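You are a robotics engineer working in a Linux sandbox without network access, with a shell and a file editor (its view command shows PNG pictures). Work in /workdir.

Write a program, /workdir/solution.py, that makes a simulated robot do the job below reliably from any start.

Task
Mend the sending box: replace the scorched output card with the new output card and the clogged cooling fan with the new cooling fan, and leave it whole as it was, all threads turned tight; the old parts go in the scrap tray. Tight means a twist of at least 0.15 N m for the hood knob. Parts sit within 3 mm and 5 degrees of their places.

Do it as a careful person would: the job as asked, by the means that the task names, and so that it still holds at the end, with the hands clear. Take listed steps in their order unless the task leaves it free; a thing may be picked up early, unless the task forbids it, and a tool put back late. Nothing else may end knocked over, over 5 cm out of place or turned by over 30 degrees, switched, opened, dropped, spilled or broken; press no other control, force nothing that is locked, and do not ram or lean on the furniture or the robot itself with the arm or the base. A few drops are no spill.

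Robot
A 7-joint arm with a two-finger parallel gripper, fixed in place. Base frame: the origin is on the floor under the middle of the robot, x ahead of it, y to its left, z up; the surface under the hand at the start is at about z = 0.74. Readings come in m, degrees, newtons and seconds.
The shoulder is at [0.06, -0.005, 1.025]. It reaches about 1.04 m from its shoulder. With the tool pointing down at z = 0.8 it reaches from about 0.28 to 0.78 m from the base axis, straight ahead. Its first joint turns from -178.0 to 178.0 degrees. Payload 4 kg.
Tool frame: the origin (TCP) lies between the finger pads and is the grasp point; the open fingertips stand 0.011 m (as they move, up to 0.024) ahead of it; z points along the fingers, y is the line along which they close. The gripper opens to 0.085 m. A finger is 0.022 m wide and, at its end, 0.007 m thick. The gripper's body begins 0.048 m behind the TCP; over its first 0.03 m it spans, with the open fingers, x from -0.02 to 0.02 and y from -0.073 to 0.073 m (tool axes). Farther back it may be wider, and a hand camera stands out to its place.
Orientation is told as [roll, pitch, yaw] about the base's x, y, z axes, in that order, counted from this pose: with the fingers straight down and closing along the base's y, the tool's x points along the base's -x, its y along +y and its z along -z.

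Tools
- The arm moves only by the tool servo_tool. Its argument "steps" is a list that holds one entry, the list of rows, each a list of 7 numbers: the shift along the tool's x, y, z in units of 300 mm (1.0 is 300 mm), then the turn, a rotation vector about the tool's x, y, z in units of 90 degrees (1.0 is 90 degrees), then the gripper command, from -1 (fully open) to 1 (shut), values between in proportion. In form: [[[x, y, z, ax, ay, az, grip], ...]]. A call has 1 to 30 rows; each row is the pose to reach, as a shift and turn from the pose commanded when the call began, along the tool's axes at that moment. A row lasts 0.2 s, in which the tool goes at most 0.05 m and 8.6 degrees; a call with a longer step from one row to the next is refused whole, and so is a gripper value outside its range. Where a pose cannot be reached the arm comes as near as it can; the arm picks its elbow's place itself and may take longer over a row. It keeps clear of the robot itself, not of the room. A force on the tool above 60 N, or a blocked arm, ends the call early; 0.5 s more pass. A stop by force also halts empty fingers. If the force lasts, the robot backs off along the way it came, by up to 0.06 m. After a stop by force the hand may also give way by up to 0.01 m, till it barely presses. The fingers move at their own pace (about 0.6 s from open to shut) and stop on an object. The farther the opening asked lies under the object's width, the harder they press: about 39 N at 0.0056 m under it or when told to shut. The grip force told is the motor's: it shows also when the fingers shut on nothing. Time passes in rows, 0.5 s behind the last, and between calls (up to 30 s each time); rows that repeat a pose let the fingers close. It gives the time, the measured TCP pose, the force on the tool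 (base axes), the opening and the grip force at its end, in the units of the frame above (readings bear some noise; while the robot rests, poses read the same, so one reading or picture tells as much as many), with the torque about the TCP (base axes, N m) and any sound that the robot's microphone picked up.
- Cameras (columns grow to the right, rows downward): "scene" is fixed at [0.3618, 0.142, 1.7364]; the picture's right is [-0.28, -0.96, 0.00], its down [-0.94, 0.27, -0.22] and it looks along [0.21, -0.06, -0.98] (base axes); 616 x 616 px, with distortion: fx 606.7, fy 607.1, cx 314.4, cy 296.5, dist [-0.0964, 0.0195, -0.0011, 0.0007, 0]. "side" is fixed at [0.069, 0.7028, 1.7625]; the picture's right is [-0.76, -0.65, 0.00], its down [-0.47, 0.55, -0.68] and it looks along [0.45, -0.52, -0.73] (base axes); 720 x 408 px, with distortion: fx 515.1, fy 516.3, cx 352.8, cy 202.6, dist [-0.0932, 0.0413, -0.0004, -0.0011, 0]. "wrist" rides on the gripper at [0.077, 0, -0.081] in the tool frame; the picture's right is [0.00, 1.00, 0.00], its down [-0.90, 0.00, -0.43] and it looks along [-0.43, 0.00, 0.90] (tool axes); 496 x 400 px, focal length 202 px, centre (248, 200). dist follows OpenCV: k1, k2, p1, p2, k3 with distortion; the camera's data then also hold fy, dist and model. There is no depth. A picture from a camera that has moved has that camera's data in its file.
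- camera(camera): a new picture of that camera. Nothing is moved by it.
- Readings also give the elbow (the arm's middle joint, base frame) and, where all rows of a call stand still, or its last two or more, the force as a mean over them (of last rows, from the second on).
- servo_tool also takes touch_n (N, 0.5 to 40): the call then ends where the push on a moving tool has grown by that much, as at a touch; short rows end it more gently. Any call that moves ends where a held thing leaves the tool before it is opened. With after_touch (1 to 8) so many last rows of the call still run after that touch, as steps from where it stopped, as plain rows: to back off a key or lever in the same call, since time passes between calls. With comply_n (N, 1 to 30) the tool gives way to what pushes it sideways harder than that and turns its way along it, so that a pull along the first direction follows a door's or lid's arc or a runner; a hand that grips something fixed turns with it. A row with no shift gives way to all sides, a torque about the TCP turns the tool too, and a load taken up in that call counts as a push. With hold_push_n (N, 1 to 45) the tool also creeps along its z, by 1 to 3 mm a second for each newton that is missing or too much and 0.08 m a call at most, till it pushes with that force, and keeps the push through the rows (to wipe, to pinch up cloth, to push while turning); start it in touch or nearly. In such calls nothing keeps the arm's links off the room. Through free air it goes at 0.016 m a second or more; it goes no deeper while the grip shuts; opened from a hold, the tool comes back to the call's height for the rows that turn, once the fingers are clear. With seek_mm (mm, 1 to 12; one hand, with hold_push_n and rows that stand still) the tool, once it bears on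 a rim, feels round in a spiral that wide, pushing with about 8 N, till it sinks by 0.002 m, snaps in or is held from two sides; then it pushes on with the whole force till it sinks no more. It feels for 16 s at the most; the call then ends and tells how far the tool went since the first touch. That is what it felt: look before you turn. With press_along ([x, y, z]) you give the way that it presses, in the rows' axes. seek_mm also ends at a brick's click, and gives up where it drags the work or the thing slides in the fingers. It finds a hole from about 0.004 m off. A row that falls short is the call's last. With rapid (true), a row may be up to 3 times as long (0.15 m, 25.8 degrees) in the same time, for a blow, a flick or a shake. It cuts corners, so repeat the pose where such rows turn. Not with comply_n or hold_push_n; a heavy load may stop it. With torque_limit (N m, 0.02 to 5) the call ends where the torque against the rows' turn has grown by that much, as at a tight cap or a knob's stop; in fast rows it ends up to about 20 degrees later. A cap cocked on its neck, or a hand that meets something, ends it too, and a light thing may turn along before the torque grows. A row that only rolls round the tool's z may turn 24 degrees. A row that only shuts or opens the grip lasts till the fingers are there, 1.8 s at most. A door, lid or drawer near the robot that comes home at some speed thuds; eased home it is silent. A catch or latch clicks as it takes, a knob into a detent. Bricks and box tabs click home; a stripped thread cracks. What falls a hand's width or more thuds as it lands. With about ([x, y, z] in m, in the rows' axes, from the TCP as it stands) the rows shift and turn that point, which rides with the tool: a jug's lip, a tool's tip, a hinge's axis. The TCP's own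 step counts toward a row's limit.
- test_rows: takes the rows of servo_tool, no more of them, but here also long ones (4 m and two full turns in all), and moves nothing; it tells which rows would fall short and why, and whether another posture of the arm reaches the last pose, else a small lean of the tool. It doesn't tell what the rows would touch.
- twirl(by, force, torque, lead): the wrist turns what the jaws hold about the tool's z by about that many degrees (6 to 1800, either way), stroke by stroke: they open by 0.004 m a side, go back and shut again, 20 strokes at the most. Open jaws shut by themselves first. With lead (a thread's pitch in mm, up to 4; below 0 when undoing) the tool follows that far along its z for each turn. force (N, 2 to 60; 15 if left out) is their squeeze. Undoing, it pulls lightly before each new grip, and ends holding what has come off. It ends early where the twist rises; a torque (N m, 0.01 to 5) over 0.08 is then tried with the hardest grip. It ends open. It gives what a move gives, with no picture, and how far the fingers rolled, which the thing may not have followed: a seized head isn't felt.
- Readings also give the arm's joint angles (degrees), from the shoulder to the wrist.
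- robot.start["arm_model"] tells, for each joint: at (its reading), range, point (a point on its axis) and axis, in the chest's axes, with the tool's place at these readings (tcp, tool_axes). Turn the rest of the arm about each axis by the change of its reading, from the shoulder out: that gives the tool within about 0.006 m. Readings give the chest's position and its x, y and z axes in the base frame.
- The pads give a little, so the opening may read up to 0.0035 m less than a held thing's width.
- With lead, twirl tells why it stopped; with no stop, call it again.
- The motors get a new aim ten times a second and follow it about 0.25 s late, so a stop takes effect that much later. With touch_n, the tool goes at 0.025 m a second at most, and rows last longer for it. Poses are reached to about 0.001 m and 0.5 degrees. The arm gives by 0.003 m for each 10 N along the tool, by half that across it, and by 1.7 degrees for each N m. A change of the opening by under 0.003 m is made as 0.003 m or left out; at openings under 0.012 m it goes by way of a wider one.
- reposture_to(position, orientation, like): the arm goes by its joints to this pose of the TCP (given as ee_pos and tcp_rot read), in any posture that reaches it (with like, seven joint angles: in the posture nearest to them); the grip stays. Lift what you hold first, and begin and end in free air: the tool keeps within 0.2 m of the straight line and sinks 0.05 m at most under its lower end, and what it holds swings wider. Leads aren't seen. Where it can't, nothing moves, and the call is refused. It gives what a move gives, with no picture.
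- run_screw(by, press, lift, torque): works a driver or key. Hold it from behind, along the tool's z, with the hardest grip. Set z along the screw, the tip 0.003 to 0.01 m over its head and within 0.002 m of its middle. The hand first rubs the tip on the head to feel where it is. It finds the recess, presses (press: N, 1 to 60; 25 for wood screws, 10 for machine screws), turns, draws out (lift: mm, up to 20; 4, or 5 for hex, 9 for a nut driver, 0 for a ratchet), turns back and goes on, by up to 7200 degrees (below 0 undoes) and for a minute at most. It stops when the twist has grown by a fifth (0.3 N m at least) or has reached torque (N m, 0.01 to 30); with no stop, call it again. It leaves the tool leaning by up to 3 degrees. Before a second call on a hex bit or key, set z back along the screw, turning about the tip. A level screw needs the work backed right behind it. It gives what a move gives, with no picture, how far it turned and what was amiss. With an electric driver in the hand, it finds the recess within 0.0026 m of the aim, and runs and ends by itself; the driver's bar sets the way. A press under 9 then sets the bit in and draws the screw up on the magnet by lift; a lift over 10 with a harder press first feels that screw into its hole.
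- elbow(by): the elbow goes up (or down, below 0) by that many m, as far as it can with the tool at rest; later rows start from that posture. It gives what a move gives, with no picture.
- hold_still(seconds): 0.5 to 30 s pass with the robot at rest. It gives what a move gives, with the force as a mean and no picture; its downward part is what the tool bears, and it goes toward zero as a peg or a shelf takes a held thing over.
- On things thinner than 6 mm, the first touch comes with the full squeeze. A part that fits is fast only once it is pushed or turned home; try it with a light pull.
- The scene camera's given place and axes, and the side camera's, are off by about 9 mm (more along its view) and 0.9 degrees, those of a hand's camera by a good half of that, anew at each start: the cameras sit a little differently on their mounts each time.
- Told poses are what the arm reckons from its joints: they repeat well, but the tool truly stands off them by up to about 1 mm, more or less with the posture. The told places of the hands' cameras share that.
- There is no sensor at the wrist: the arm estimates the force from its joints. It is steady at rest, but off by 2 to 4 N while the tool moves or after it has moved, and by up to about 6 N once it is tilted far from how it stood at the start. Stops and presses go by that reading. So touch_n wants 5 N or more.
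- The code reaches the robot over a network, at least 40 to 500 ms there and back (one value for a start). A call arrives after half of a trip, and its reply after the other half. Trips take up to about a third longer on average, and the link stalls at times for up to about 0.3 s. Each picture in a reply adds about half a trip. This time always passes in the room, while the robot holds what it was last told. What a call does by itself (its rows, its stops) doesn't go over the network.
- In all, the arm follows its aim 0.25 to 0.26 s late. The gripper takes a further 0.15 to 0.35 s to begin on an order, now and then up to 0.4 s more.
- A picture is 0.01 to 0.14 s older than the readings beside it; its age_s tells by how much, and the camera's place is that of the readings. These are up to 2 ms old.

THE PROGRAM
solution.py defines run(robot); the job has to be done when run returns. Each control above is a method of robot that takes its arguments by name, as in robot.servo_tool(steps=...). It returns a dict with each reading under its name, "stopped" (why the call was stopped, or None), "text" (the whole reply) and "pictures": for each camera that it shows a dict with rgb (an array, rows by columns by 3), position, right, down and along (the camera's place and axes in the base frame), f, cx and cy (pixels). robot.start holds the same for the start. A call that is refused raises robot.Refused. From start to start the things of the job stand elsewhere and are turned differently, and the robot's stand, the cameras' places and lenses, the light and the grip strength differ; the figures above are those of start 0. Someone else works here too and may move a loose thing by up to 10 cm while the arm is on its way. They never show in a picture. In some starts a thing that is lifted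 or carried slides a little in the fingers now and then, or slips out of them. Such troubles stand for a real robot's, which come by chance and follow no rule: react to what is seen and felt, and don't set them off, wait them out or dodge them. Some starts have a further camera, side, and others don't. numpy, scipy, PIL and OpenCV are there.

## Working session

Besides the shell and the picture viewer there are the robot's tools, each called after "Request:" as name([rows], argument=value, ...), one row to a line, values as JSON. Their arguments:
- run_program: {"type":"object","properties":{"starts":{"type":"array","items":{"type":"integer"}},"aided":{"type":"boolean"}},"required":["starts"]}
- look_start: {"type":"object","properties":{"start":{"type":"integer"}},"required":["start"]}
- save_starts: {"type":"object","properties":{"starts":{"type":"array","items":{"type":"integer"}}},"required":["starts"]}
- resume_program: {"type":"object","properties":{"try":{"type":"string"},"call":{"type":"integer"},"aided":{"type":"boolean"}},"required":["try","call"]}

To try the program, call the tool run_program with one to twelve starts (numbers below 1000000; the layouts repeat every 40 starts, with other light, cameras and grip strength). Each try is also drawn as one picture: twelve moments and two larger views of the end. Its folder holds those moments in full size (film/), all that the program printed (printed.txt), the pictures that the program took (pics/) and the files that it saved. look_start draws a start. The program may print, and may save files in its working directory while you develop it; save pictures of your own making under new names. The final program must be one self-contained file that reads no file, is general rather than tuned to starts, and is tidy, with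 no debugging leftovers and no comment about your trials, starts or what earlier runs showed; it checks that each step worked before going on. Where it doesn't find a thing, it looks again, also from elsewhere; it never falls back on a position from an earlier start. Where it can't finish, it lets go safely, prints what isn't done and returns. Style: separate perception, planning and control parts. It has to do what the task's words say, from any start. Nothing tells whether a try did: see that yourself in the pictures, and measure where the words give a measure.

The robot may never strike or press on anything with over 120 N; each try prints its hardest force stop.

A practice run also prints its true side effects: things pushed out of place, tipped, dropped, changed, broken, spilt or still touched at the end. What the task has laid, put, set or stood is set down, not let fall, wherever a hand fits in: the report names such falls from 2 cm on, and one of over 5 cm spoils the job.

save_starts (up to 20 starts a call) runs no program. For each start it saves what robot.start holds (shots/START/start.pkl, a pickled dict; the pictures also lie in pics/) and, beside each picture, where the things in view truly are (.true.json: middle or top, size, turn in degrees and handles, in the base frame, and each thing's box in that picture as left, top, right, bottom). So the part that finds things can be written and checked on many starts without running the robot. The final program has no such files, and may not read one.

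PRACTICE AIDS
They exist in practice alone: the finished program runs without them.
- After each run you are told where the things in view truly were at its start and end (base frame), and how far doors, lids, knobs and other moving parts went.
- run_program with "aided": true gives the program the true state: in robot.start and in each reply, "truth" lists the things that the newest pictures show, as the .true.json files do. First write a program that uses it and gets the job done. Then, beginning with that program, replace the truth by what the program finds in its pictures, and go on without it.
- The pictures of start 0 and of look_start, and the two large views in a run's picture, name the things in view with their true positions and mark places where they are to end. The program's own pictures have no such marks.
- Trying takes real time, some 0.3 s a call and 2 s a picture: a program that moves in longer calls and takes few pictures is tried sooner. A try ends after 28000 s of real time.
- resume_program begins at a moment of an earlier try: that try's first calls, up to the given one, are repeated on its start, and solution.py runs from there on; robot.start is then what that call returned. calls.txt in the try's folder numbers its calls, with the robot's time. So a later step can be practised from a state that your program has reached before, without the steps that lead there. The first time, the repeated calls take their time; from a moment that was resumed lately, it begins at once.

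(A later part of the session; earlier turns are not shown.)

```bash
        fit = fit_pose(pictures, shape, bench.box.pose, (3, 3, 0.3, 0.1, 0.1, 2), (8, 4, 2, 2), covers)
        if fit.support > 0.6:
            bench.place_box(standing(fit.pose.p * (1, 1, 0) + UP * bench.level, fit.pose.yaw))
        return fit.support > 0.6

    def find_box(self):
        """Look for the box where it was, and round about if it has been moved."""
        bench = self.bench
        for height in (0.17, 0.26):
            pictures = self.look_from(view_poses(self.reach, bench.box.pose.p, height=height))
            if self.measure_box(pictures):
                return pictures
            kind = CLOSED_BOX if bench.hood in bench.seats else BOX
            sighting = search(kind, pictures, disc(bench.box.pose.p, 0.15, kind.grain))
            if believable(sighting):
                bench.place_box(nearest_alike(sighting.pose, bench.box.pose, HALF_TURNS if kind is CLOSED_BOX else [UPRIGHT]))
                if self.measure_box(pictures):
                    return pictures
        raise Trouble("the box is not to be seen")

    def find(self, thing):
        """Look closely at a loose thing; if it is not where it was believed, look all over."""
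        for shift in ((0, 0), (0.05, 0.07), (-0.04, -0.07), None):
            for _ in range(2):
                if thing.pose is None:
                    break
                former = thing.pose
                pictures = self.look_from(view_poses(self.reach, former.p + UP * (0.04 if thing is self.bench.hood else 0)))
                sighting = self.seek(thing, pictures, former.p, 0.12)
                thing.pose = nearest_alike(sighting.pose, former, thing.kind.turns) if believable(sighting) else None
                if thing is self.bench.hood and thing.pose is not None:
                    thing.pose = nearest_alike(thing.pose, former, HALF_TURNS)
                if thing.pose is not None and thing.pose.gap(former)[0] < 0.04:
                    return self.note_holder(thing)
            if shift is not None:
                sighting = self.seek(thing, self.overview(shift), self.bench.front.p, 0.5)
                thing.pose = sighting and sighting.pose
        raise GiveUp(f"the {thing.name} is not to be found")

    def note_holder(self, thing):
        if thing is self.bench.new_card and thing.pose is not None and thing.pose.tilt < 15:
            self.bench.holder.pose = standing(thing.pose.p * (1, 1, 0) + UP * self.bench.level, thing.pose.yaw)

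    def confirm(self, thing):
        """One more look from where the hand is. Returns how far the thing is from where it was believed."""
        former, picture = thing.pose, self.arm.look()
        if thing in self.bench.seats:
            seen = self.measure_box([picture])
        else:
            rest = min(thing.kind.rests, key=lambda rest: abs(abs(rest.axes[2, 2]) - abs(former.R[2, 2])))
            fit = fit_pose([picture], rest.shape, former, (1, 1, 0.3, 0.3, 0.3, 1), (4, 2, 2), backdrops=self.covers(thing))
            seen = fit.support > 0.5 or fit.count < 8
            thing.pose = fit.pose if seen else former
        if not seen:
            raise Trouble(f"the {thing.name} is no longer where it was")
        return thing.pose @ former.inverse()

    # ---- taking and setting down

    def reach_for(self, thing, goals):
        """Bring the open fingers round a thing, such that it can be taken to one of the goals."""
        arm = self.arm
        move = plan_move(self.bench, self.reach, thing, goals)
        if move is None:
            raise Trouble(f"there is no way to grip the {thing.name}")
        self.go(self.reach.nearest(move.tool.ahead(-APPROACH)), open_width(move.hold))
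        tool = self.confirm(thing) @ move.tool
        arm.move(self.reach.nearest(tool.ahead(-0.03)))
        if arm.feel(tool, step=0.004, force=8) and arm.pose.gap(tool)[0] > 0.002:
            arm.move(self.reach.nearest(tool.ahead(-APPROACH)))
            raise Trouble(f"the fingers met something on their way to the {thing.name}")
        arm.move(tool)
        return move

    def take(self, thing, goals):
        """Grip a thing. Returns the goal that the grip was chosen for."""
        arm = self.arm
        move = self.reach_for(thing, goals)
        if not arm.close_on(move.hold.width):
            self.let_go(move.hold)
            raise Trouble(f"the fingers did not close on the {thing.name}")
        self.adopt(thing, move.hold, arm.pose.inverse() @ thing.pose)
        return move.goal

    def adopt(self, thing, hold, held):
        """Count a thing as held; the pads have centred it and squared it to the closing line."""
        closing = held.R @ toward(hold.across)
        square = turn(np.degrees(np.cross(closing, vec(0, np.sign(closing[1]), 0))))
        self.thing, self.hold, self.held = thing, hold, Pose(held.p * (1, 0, 1), square @ held.R)
        self.bench.seats.pop(thing, None)
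        thing.pose = None

    def lift(self, height, step=0.004):
        self.arm.travel([self.reach.nearest(pose) for pose in self.arm.line_to(self.arm.aim.raised(height), step)])

    def look_in_hand(self, picture):
        fit = pose_in_hand(self.thing.kind, picture, self.held, self.covers(self.thing))
        if fit.support > 0.5:
            self.held = fit.pose
        return fit

    def tool_for(self, pose):
        """The tool's pose that puts the held thing at this pose."""
        return pose @ self.held.inverse()

    def let_go(self, hold=None):
        """Open the fingers and draw them off."""
        arm = self.arm
        arm.set_opening(open_width(hold or self.hold))
        if self.thing:
            self.thing.pose, self.thing = arm.pose @ self.held, None
        arm.travel([self.reach.nearest(pose) for pose in arm.line_to(arm.aim.ahead(-APPROACH), 0.008)])

    def set_down(self, goal):
        """Lower the held thing until it bears on what is under the goal, and let go."""
        arm = self.arm
        self.go(self.tool_for(goal.raised(0.022)))
        if not arm.feel(self.tool_for(goal.raised(-0.014))):
            self.lift(0.03)
            raise Trouble(f"nothing bears the {self.thing.name} where it was to go")
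        self.let_go()

    def note_drop(self):
        """Take the dropped thing to lie somewhere under the hand."""
        if self.thing:
            pose = self.arm.pose @ self.held
            self.thing.pose, self.thing = pose.at_height(self.bench.level + self.thing.kind.rests[0].height), None


class Job:
    """The steps of the repair. Each may be begun again after a Trouble."""

    TIGHT = 0.3     # N m

    def __init__(self, robot):
        self.robot, self.hand = robot, Hand(robot)
        self.arm, self.reach, self.bench = self.hand.arm, self.hand.reach, self.hand.bench
        self.overview, self.slot = [], None
        bench = self.bench
        self.steps = [("find the box", self.find_box),
                      ("find the tray and the spare parts", self.find_parts),
                      ("take off the hood knob", self.take_off_knob),
                      ("take off the hood", self.take_off_hood),
                      ("tell the scorched card from the sound one", self.inspect_inside),
                      ("put the scorched card in the scrap tray", lambda: self.scrap(bench.old_card)),
                      ("fit the new card", self.fit_card),
                      ("put the clogged fan in the scrap tray", lambda: self.scrap(bench.old_fan)),
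                      ("fit the new fan", self.fit_fan),
                      ("put the hood back", self.fit_hood),
                      ("screw the hood knob on tight", self.fit_knob)]

    def work(self):
        while self.steps:
            name, step = self.steps[0]
            for _ in range(6):
                try:
                    step()
                    break
                except Trouble as trouble:
                    print(f"{name}: {trouble}")
                    if isinstance(trouble, Dropped):
                        self.hand.note_drop()
            else:
                raise GiveUp(f"could not {name}")
            self.steps.pop(0)

    def finish(self):
        """Set down what is still held and draw the hand clear."""
        hand, arm = self.hand, self.arm
        if hand.thing:
            hand.set_down(self.parking(hand.thing)[0][1])
        hand.go(self.reach.nearest(arm.aim.at_height(self.bench.level + 0.28)), FULL_OPENING)

    # ---- looking round

    def find_box(self):
        hand, bench = self.hand, self.bench
        area = disc(vec(0.55, 0.0, bench.level), 0.55, CLOSED_BOX.grain)
        doubt = (8, 8, 8, 1, 1, 6)
        sighting = None
        for camera in sorted(self.robot.start["pictures"]):
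            if not believable(sighting):
                sighting = search(CLOSED_BOX, [self.arm.look(camera)], area, doubt=doubt)
        if not believable(sighting):
            bearing = wrap(self.reach.bearing(self.arm.pose.p) + 30, 120)
            hand.go(hand_pose(self.reach.shoulder + 0.4 * toward(bearing) + UP * 0.05, bearing + 180), FULL_OPENING)
            raise Trouble("the box is not in sight")
        bench.box.pose = None
        centre = sighting.pose.p * (1, 1, 0) + UP * bench.level
        bearing = self.reach.bearing(centre)
        swings = (-120, -40, 40, 120) if self.arm.roll < 0 else (120, 40, -40, -120)
        poses = view_poses(self.reach, centre, swings, 0.18)
        poses += [hand_pose(centre + UP * 0.17, bearing + 180 + swings[-1] * 0.75, lean_toward(bearing + side, 24))
                  for side in (-75, 75)]
        pictures = [hand.look_from([self.reach.nearest(pose)])[0] for pose in poses]
        sighting = search(CLOSED_BOX, pictures[:1], disc(centre, 0.14, CLOSED_BOX.grain), doubt=doubt)
        if not believable(sighting):
            raise Trouble("the box is not where it seemed to be")
        self.arm.mount, fit = calibrate(pictures, standing(sighting.pose.p * (1, 1, 0) + UP * bench.level, sighting.pose.yaw))
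        if fit.support < 0.75:
            raise Trouble("the views of the box do not agree")
        bench.level = fit.pose.p[2]
        bench.front = standing(fit.pose.p, bearing + wrap(fit.pose.yaw - bearing, 180))
        bench.place_box(bench.front)
        bench.seat(bench.hood, HOOD_SEAT)
        bench.seat(bench.knob, KNOB_SEAT)
        self.overview = pictures[:4]

    def find_parts(self):
        hand, bench = self.hand, self.bench
        self.overview += hand.overview()
        edges = [bench_edge(self.overview, bench.front.p, bench.front.yaw + side + np.arange(-3, 4)) for side in (90, 180)]
        bench.edges = [edge for edge in edges if edge]
        for thing in (bench.tray, bench.puller, bench.new_card, bench.new_fan):
            sighting = hand.seek(thing, self.overview, bench.front.p, 0.42, thing.kind.rests[:1])
            thing.pose = sighting.pose if sighting and sighting.score > 0.4 else None
            hand.note_holder(thing)
        for thing in (bench.tray, bench.new_card, bench.new_fan):
            if thing.pose is None:
                hand.find(thing)

    def parking(self, thing):
        """Free places for a thing: the hood in front of the tray, others in front of the box."""
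        bench, front = self.bench, self.bench.front
        wish, yaws = front.to_world((-0.15, -0.06, 0)), (front.yaw, front.yaw + 180)
        if thing is bench.hood:
            wish = bench.tray.pose.p - 0.16 * front.R[:, 0]
        places = free_places(bench, self.reach, thing, self.overview, wish, yaws)
        if not places:
            raise GiveUp(f"there is no free place for the {thing.name}")
        return places

    def locate(self, thing):
        if thing in self.bench.seats:
            self.hand.find_box()
        else:
            self.hand.find(thing)

    # ---- opening the box

    def take_off_knob(self):
        hand, arm, knob = self.hand, self.arm, self.bench.knob
        if knob in self.bench.seats:
            move = hand.reach_for(knob, [(0, knob.pose)])
            for _ in range(8):
                arm.twirl(by=-1800, lead=-1.0)
                if arm.stopped:
                    break
            if "still held" not in arm.stopped:
                hand.let_go(move.hold)
                raise Trouble("the knob has not come off: " + arm.stopped)
            arm.close_on(move.hold.width)
            hand.adopt(knob, move.hold, move.tool.inverse() @ knob.pose)
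            hand.lift(0.025)
        elif hand.thing is None:
            hand.find(knob)
            hand.take(knob, self.parking(knob))
            hand.lift(0.02)
        hand.look_in_hand(arm.look())
        goal = self.parking(knob)[0][1]
        hand.set_down(hand_pose(goal.p, self.bench.front.yaw + 180) @ Pose(R=hand.held.R))

    def take_off_hood(self):
        hand, hood = self.hand, self.bench.hood
        if hand.thing is None:
            self.locate(hood)
            self.goal = hand.take(hood, self.parking(hood))
            hand.lift(0.03)
            hand.lift(0.075, 0.012)
        hand.set_down(self.goal)

    def inspect_inside(self):
        hand, bench = self.hand, self.bench
        pictures = hand.look_from(view_poses(self.reach, bench.box.pose.to_world((0.03, 0, 0)), (-25, 25), 0.15))
        sighting = search(BOX, pictures, disc(bench.box.pose.p, 0.12, BOX.grain))
        if not believable(sighting):
            raise Trouble("the open box is not to be seen")
        if sighting.pose.gap(bench.box.pose)[1] > 90:
            bench.hood.pose = bench.hood.pose @ Pose(R=about_z(180))
        bench.place_box(standing(sighting.pose.p * (1, 1, 0) + UP * bench.level, sighting.pose.yaw))
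        blueness = [card_blueness(pictures, bench.box.pose @ slot) for slot in CARD_SLOTS]
        if not abs(blueness[0] - blueness[1]) > 0.2:
            raise Trouble("the two cards look alike")
        self.slot, other = (CARD_SLOTS[i] for i in np.argsort(blueness))
        for thing, seat in ((bench.old_card, self.slot), (bench.sound_card, other), (bench.old_fan, FAN_SOCKET)):
            bench.seat(thing, seat)

    # ---- swapping the parts

    def scrap(self, thing):
        hand, bench = self.hand, self.bench
        if hand.thing is None:
            hand.find(bench.tray)
            self.locate(thing)
            self.goal = hand.take(thing, tray_places(bench, thing))
            hand.lift(0.025, 0.002)
        hand.set_down(self.goal)

    def fetch(self, thing, seat):
        """Take a thing and bring it over its seat. Returns the seat, turned as suits the grip."""
        hand, bench = self.hand, self.bench
        if hand.thing is None:
            hand.find(thing)
            turns = HALF_TURNS if thing is not bench.hood else [UPRIGHT]
            goal = hand.take(thing, [(0, bench.box.pose @ seat @ Pose(R=turned)) for turned in turns])
            self.goal = bench.box.pose.inverse() @ goal
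            hand.lift(0.028)
        return self.goal

    def line_up(self, seat, heights):
        """Bring the held thing over its seat, lower and lower, with a look at each height."""
        hand, arm, bench = self.hand, self.arm, self.bench
        for height in heights:
            tool = hand.tool_for((bench.box.pose @ seat).raised(height))
            if arm.aim.gap(tool)[0] < 0.04:
                arm.move(tool, 0.006)
            else:
                hand.go(tool)
            picture = arm.look()
            hand.look_in_hand(picture)
            if not hand.measure_box([picture]):
                raise Trouble("the box is not where it was")
        arm.move(hand.tool_for((bench.box.pose @ seat).raised(height)), 0.004)

    def height_over(self, seat):
        return (self.arm.pose @ self.hand.held).p[2] - (self.bench.box.pose @ seat).p[2]

    def fit_card(self):
        hand, arm, bench = self.hand, self.arm, self.bench
        seat = self.fetch(bench.new_card, self.slot)
        self.line_up(seat, (0.04, 0.012))
        arm.feel(hand.tool_for((bench.box.pose @ seat).raised(-0.002)), 0.001)
        for _ in range(14):
            arm.follow([arm.aim.raised(-0.002)] * 2)
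            if arm.heard("snap") or arm.force[2] > 45:
                break
        if not arm.heard("snap"):
            arm.move(hand.tool_for((bench.box.pose @ seat).raised(0.015)), 0.003)
            raise Trouble("the card did not snap in")
        arm.follow([arm.aim.raised(arm.GIVE * max(arm.force[2] - 4, 0))] * 2)
        hand.let_go()
        bench.seat(bench.new_card, seat)

    def fit_fan(self):
        hand, arm, bench = self.hand, self.arm, self.bench
        seat = self.fetch(bench.new_fan, FAN_SOCKET)
        self.line_up(seat, (0.05, 0.02))
        arm.feel(hand.tool_for((bench.box.pose @ seat).raised(-0.008)))
        if self.height_over(seat) > 0.005:
            arm.move(hand.tool_for((bench.box.pose @ seat).raised(0.025)), 0.003)
            raise Trouble("the fan did not go into its socket")
        hand.let_go()
        bench.seat(bench.new_fan, seat)

    # ---- closing the box

    def fit_hood(self):
        hand, arm, bench = self.hand, self.arm, self.bench
        if hand.thing is None:
            hand.find_box()
        seat = self.fetch(bench.hood, HOOD_SEAT)
        hand.go(hand.tool_for((bench.box.pose @ seat).raised(0.10)))
        hand.look_in_hand(arm.look())
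        arm.move(hand.tool_for((bench.box.pose @ seat).raised(0.10)))
        arm.move(hand.tool_for((bench.box.pose @ seat).raised(0.032)), 0.008)
        arm.feel(hand.tool_for((bench.box.pose @ seat).raised(-0.008)), force=8)
        if self.height_over(seat) > 0.003:
            arm.move(hand.tool_for((bench.box.pose @ seat).raised(0.10)), 0.008)
            raise Trouble("the hood did not go down over the post")
        hand.let_go()
        bench.seat(bench.hood, seat)

    def fit_knob(self):
        hand, arm, bench = self.hand, self.arm, self.bench
        seat = self.fetch(bench.knob, KNOB_SEAT)
        self.line_up(seat, (0.03, 0.014))
        arm.feel(hand.tool_for((bench.box.pose @ seat).raised(0.0)), 0.001)
        hand.thing = None
        bench.seat(bench.knob, seat)
        tight = 0
        for _ in range(8):
            arm.twirl(by=1800, lead=1.0, torque=self.TIGHT)
            tight += "rose to the torque" in arm.stopped
            if tight == 2:
                break
        hand.let_go()
        if not tight:
            raise GiveUp("the knob did not become tight")


def run(robot):
    job = Job(robot)
    try:
        job.work()
    except (GiveUp, robot.Refused) as reason:
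        print(f"Giving up: {reason}. Not done: " + "; ".join(name for name, _ in job.steps) + ".")
    else:
        print("The box is mended.")
    try:
        job.finish()
    except (GiveUp, Trouble, robot.Refused) as reason:
        print(f"Could not draw the hand clear: {reason}.")
EOF
cat > tmp/dbg.py <<'EOF'


# ---------------- debug footer (development only) ----------------
import pickle as _pickle, builtins as _b, time as _time, traceback as _tb, sys as _sys
_f = open('log.txt', 'a')
np.set_printoptions(precision=2, suppress=True, linewidth=200)
def _log(*a): _b.print(*a, file=_f, flush=True)
def print(*a): _log('PRINT', *a); _b.print('[c%d]' % _S['calls'], *a)
_S = {'calls': 0, 'pics': 0, 'job': None, 'truth': None}
def _where():
    f = _sys._getframe(2); names = []
    while f and f.f_code.co_name not in ('work', 'run', '_run'):
        if f.f_code.co_name not in ('follow', 'travel', '<lambda>', '<listcomp>', 'call', 'wrapped', 'look'): names.append(f.f_code.co_name)
        f = f.f_back
    return '>'.join(names[::-1])
class _Proxy:
    def __init__(s, r): s._r = r; s.start = r.start; s.Refused = r.Refused
    def __getattr__(s, name):
        fn = getattr(s._r, name)
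        def call(**kw):
            o = fn(**kw); _S['calls'] += 1
            if o.get('truth'): _S['truth'] = o['truth']
            if name == 'camera':
                _S['pics'] += 1; m = _S['job'].arm.mount
                _pickle.dump({'reply': dict(o), 'camera': kw['camera'], 'mount': (m.p, m.R)}, open('p%03d.pkl' % _S['pics'], 'wb'))
                _log('c%d PIC %d %s' % (_S['calls'], _S['pics'], _where()))
            elif 'ee_pos' in o:
                extra = [l for l in o['text'].split('\n') if not l.startswith(('chest', 'elbow', 'joint', 'time_s', 'ee_pos', 'tcp_rot', 'ft_force', 'torque', 'width', 'grip_force', 'mean force'))]
                q = o['joint angles']
                _log('c%d t%.0f' % (_S['calls'], o['time_s']), _where(), o['ee_pos'], o['tcp_rot'], 'F', o['ft_force'], 'w', o['width'], o['grip_force'], 'q', q[2], q[5], q[6], ' | '.join(extra)[:170])
            return o
        return call
def _P(p): return 'None' if p is None else '%s y%.1f t%.1f' % ((p.p * 1e3).round(1), p.yaw, p.tilt)
def _wrap(name, show):
    fn = globals()[name]
    def wrapped(*a, **k):
        t = _time.time(); r = fn(*a, **k); _log('   ', name, show(r, *a), '%.1fs' % (_time.time() - t)); return r
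    globals()[name] = wrapped
def _kind(k): return [n for n, v in globals().items() if v is k and n.isupper()][0]
_wrap('search', lambda r, k, *a: _kind(k) + (' None' if r is None else ' %s score %.2f supp %.2f' % (_P(r.pose), r.score, r.support)))
_wrap('calibrate', lambda r, *a: '%s supp %.2f' % (r[1].x, r[1].support))
_wrap('pose_in_hand', lambda r, k, p, h, *a: '%s %s moved %s rot %s supp %.2f n %d spread %s' % (_kind(k), (r.pose.p * 1e3).round(1), (r.pose.p - h.p) * 1e3, rotvec(r.pose.R @ h.R.T), r.support, r.count, r.spread[[0, 2, 4]]))
_wrap('plan_move', lambda r, b, re, t, *a: t.name + (' None' if r is None else ' across %d yaw %.0f lean %s goal %s' % (r.hold.across, *yaw_and_lean(r.tool), _P(r.goal))))
_wrap('bench_edge', lambda r, p, c, *a: 'None' if r is None else '%.0f at %.3f' % (heading(r[0]), r[1] - r[0] @ c))
_wrap('card_blueness', lambda r, *a: '%.2f' % r)
_fit_pose = fit_pose
def fit_pose(*a, **k):
    r = _fit_pose(*a, **k); who = _sys._getframe(1).f_code.co_name
    if who != 'search': _log('    fit', who, _P(r.pose), 'x', r.x, 'supp %.2f n %d' % (r.support, r.count))
    return r
_init = Job.__init__
def _job_init(self, robot): _S['job'] = self; _init(self, robot)
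Job.__init__ = _job_init
_run = run
def run(robot):
    try: _run(_Proxy(robot))
    except Exception: _log(_tb.format_exc()); _b.print(_tb.format_exc()[-700:])
EOF
cat > build.sh <<'EOF'
#!/bin/sh
# ./build.sh [dbg [extra files]] -> solution.py
cd /workdir; cat src/*.py > solution.py
if [ "$1" = dbg ]; then shift; cat tmp/dbg.py "$@" >> solution.py; fi
python3 -m py_compile solution.py && wc -l solution.py
EOF
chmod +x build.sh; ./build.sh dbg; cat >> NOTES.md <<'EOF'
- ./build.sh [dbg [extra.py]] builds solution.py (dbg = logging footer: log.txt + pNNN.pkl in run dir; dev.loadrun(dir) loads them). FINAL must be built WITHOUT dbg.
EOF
python3 - <<'EOF'
exec(open('/workdir/dev.py').read())
st=pickle.load(open('/workdir/shots/1/start.pkl','rb')); r=Reach(st); print(r.shoulder,r.upper,r.fore,r.hand)
for y in (0,60,90,180,270): print(y,r.wrist_angles(hand_pose((0.625,0.03,0.89),y)))
print(len(hand_points(26)))
b=Bench(); b.front=standing((0.625,0.03,0.74),0); b.place_box(b.front); b.seat(b.old_card,CARD_SLOTS[0]); b.seat(b.sound_card,CARD_SLOTS[1]); b.seat(b.old_fan,FAN_SOCKET)
b.tray.pose=b.front@Pose((0.005,-0.235,0)); b.puller.pose=b.front@Pose((0.135,-0.02,0))
def P(p): return '%s y%.0f t%.0f'%((p.p*1e3).round(1),p.yaw,p.tilt)
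for t in (b.old_card,b.old_fan):
    t0=time.time(); m=plan_move(b,r,t,tray_places(b,t)); print(t.name,m and (P(m.tool),m.hold.across,P(m.goal)),time.time()-t0)
for s in range(40):
    T={t['name']:t for f in glob.glob(f'/workdir/shots/{s}/pics/*.true.json') for t in json.load(open(f))['things'] if 'centre' in t}
    h=T['sending box hood']; b=Bench(); b.front=standing((*h['centre'][:2],0.74),h['yaw']+90); b.place_box(b.front); b.seat(b.sound_card,CARD_SLOTS[1]); b.seat(b.old_fan,FAN_SOCKET)
    b.tray.pose=b.front@Pose((0.005,-0.235,0)); b.puller.pose=b.front@Pose((0.135,-0.02,0)); b.hood.pose=b.front@Pose((-0.16,-0.235,0))
    if 'output card' not in T or 'cooling fan' not in T: print(s,'missing'); continue
    b.new_card.pose=standing(T['output card']['centre'],T['output card']['yaw']+90); b.holder.pose=b.new_card.pose.at_height(0.74); b.new_fan.pose=standing(T['cooling fan']['centre'],T['cooling fan']['yaw']+90)
    out=[]
    for t,seat in ((b.new_card,CARD_SLOTS[0]),(b.new_fan,FAN_SOCKET)):
        t0=time.time(); m=plan_move(b,r,t,[(0,b.box.pose@seat@Pose(R=x)) for x in HALF_TURNS])
        out.append('NONE' if m is None else 'across %2d lean %2.0f'%(m.hold.across,np.linalg.norm(yaw_and_lean(m.tool)[1]))); out.append('%.1fs'%(time.time()-t0))
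        b.seat(t,seat); b.seats.pop(b.old_fan,None); b.old_fan.pose=None
    if out[0]!='across  0 lean  0' or out[2]!='across  0 lean  0': print(s,*out)
EOF
```

```text
1603 solution.py
[ 0.061 -0.005  1.025] 0.42080215065990334 0.3144306123773575 0.30950331177549617
0 (64.0522718147609, 176.42746172346318)
60 (64.0522718147609, 123.57253827653695)
90 (64.0522718147609, 93.57253827653695)
180 (64.0522718147609, 3.572538276536825)
270 (64.0522718147609, 86.42746172346305)
3438
scorched card ('[599.   76.  811.4] y90 t180', 0, '[ 590.  -217.   764.8] y-90 t25') 0.09375405311584473
clogged fan ('[625.  -32.  802.9] y-90 t180', 0, '[ 590. -205.  769.] y-90 t0') 0.10189485549926758
1 across  0 lean  0 0.0s across  0 lean 20 0.1s
2 across  0 lean  0 0.1s across  0 lean 30 0.1s
4 across  0 lean  0 0.0s across  0 lean 30 0.1s
5 across 90 lean 10 0.1s across  0 lean  0 0.0s
7 across  0 lean 10 0.1s across  0 lean  0 0.1s
8 across 90 lean 10 0.0s across  0 lean  0 0.0s
11 across  0 lean 20 0.1s across  0 lean  0 0.0s
14 across  0 lean  0 0.0s across  0 lean 20 0.0s
16 across  0 lean  0 0.0s across  0 lean 10 0.0s
17 across 90 lean 20 0.0s across  0 lean  0 0.1s
22 across 90 lean 10 0.0s across  0 lean  0 0.1s
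23 across  0 lean 20 0.0s across  0 lean  0 0.0s
27 across  0 lean 10 0.1s across  0 lean  0 0.0s
28 across  0 lean  0 0.0s across  0 lean 20 0.0s
29 across 90 lean 20 0.0s across  0 lean  0 0.0s
30 across 90 lean 40 0.1s across  0 lean  0 0.0s
32 across  0 lean  0 0.0s across  0 lean 30 0.1s
34 across 90 lean 20 0.0s across  0 lean  0 0.0s
35 across  0 lean  0 0.0s across  0 lean 10 0.0s
```

```bash
cd /workdir && wc -l src/*.py && cat build.sh && cat tmp/dbg.py
```

```text
   27 src/00_head.py
  197 src/10_geometry.py
  133 src/20_things.py
  306 src/30_vision.py
   83 src/35_scene.py
  217 src/40_planning.py
  107 src/50_control.py
  476 src/60_job.py
 1546 total
#!/bin/sh
# ./build.sh [dbg [extra files]] -> solution.py
cd /workdir; cat src/*.py > solution.py
if [ "$1" = dbg ]; then shift; cat tmp/dbg.py "$@" >> solution.py; fi
python3 -m py_compile solution.py && wc -l solution.py


# ---------------- debug footer (development only) ----------------
import pickle as _pickle, builtins as _b, time as _time, traceback as _tb, sys as _sys
_f = open('log.txt', 'a')
np.set_printoptions(precision=2, suppress=True, linewidth=200)
def _log(*a): _b.print(*a, file=_f, flush=True)
def print(*a): _log('PRINT', *a); _b.print('[c%d]' % _S['calls'], *a)
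_S = {'calls': 0, 'pics': 0, 'job': None, 'truth': None}
def _where():
    f = _sys._getframe(2); names = []
    while f and f.f_code.co_name not in ('work', 'run', '_run'):
        if f.f_code.co_name not in ('follow', 'travel', '<lambda>', '<listcomp>', 'call', 'wrapped', 'look'): names.append(f.f_code.co_name)
        f = f.f_back
    return '>'.join(names[::-1])
class _Proxy:
    def __init__(s, r): s._r = r; s.start = r.start; s.Refused = r.Refused
    def __getattr__(s, name):
        fn = getattr(s._r, name)
        def call(**kw):
            o = fn(**kw); _S['calls'] += 1
            if o.get('truth'): _S['truth'] = o['truth']
            if name == 'camera':
                _S['pics'] += 1; m = _S['job'].arm.mount
                _pickle.dump({'reply': dict(o), 'camera': kw['camera'], 'mount': (m.p, m.R)}, open('p%03d.pkl' % _S['pics'], 'wb'))
                _log('c%d PIC %d %s' % (_S['calls'], _S['pics'], _where()))
            elif 'ee_pos' in o:
                extra = [l for l in o['text'].split('\n') if not l.startswith(('chest', 'elbow', 'joint', 'time_s', 'ee_pos', 'tcp_rot', 'ft_force', 'torque', 'width', 'grip_force', 'mean force'))]
                q = o['joint angles']
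                _log('c%d t%.0f' % (_S['calls'], o['time_s']), _where(), o['ee_pos'], o['tcp_rot'], 'F', o['ft_force'], 'w', o['width'], o['grip_force'], 'q', q[2], q[5], q[6], ' | '.join(extra)[:170])
            return o
        return call
def _P(p): return 'None' if p is None else '%s y%.1f t%.1f' % ((p.p * 1e3).round(1), p.yaw, p.tilt)
def _wrap(name, show):
    fn = globals()[name]
    def wrapped(*a, **k):
        t = _time.time(); r = fn(*a, **k); _log('   ', name, show(r, *a), '%.1fs' % (_time.time() - t)); return r
    globals()[name] = wrapped
def _kind(k): return [n for n, v in globals().items() if v is k and n.isupper()][0]
_wrap('search', lambda r, k, *a: _kind(k) + (' None' if r is None else ' %s score %.2f supp %.2f' % (_P(r.pose), r.score, r.support)))
_wrap('calibrate', lambda r, *a: '%s supp %.2f' % (r[1].x, r[1].support))
_wrap('pose_in_hand', lambda r, k, p, h, *a: '%s %s moved %s rot %s supp %.2f n %d spread %s' % (_kind(k), (r.pose.p * 1e3).round(1), (r.pose.p - h.p) * 1e3, rotvec(r.pose.R @ h.R.T), r.support, r.count, r.spread[[0, 2, 4]]))
_wrap('plan_move', lambda r, b, re, t, *a: t.name + (' None' if r is None else ' across %d yaw %.0f lean %s goal %s' % (r.hold.across, *yaw_and_lean(r.tool), _P(r.goal))))
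_wrap('bench_edge', lambda r, p, c, *a: 'None' if r is None else '%.0f at %.3f' % (heading(r[0]), r[1] - r[0] @ c))
_wrap('card_blueness', lambda r, *a: '%.2f' % r)
_fit_pose = fit_pose
def fit_pose(*a, **k):
    r = _fit_pose(*a, **k); who = _sys._getframe(1).f_code.co_name
    if who != 'search': _log('    fit', who, _P(r.pose), 'x', r.x, 'supp %.2f n %d' % (r.support, r.count))
    return r
_init = Job.__init__
def _job_init(self, robot): _S['job'] = self; _init(self, robot)
Job.__init__ = _job_init
_run = run
def run(robot):
    try: _run(_Proxy(robot))
    except Exception: _log(_tb.format_exc()); _b.print(_tb.format_exc()[-700:])
```

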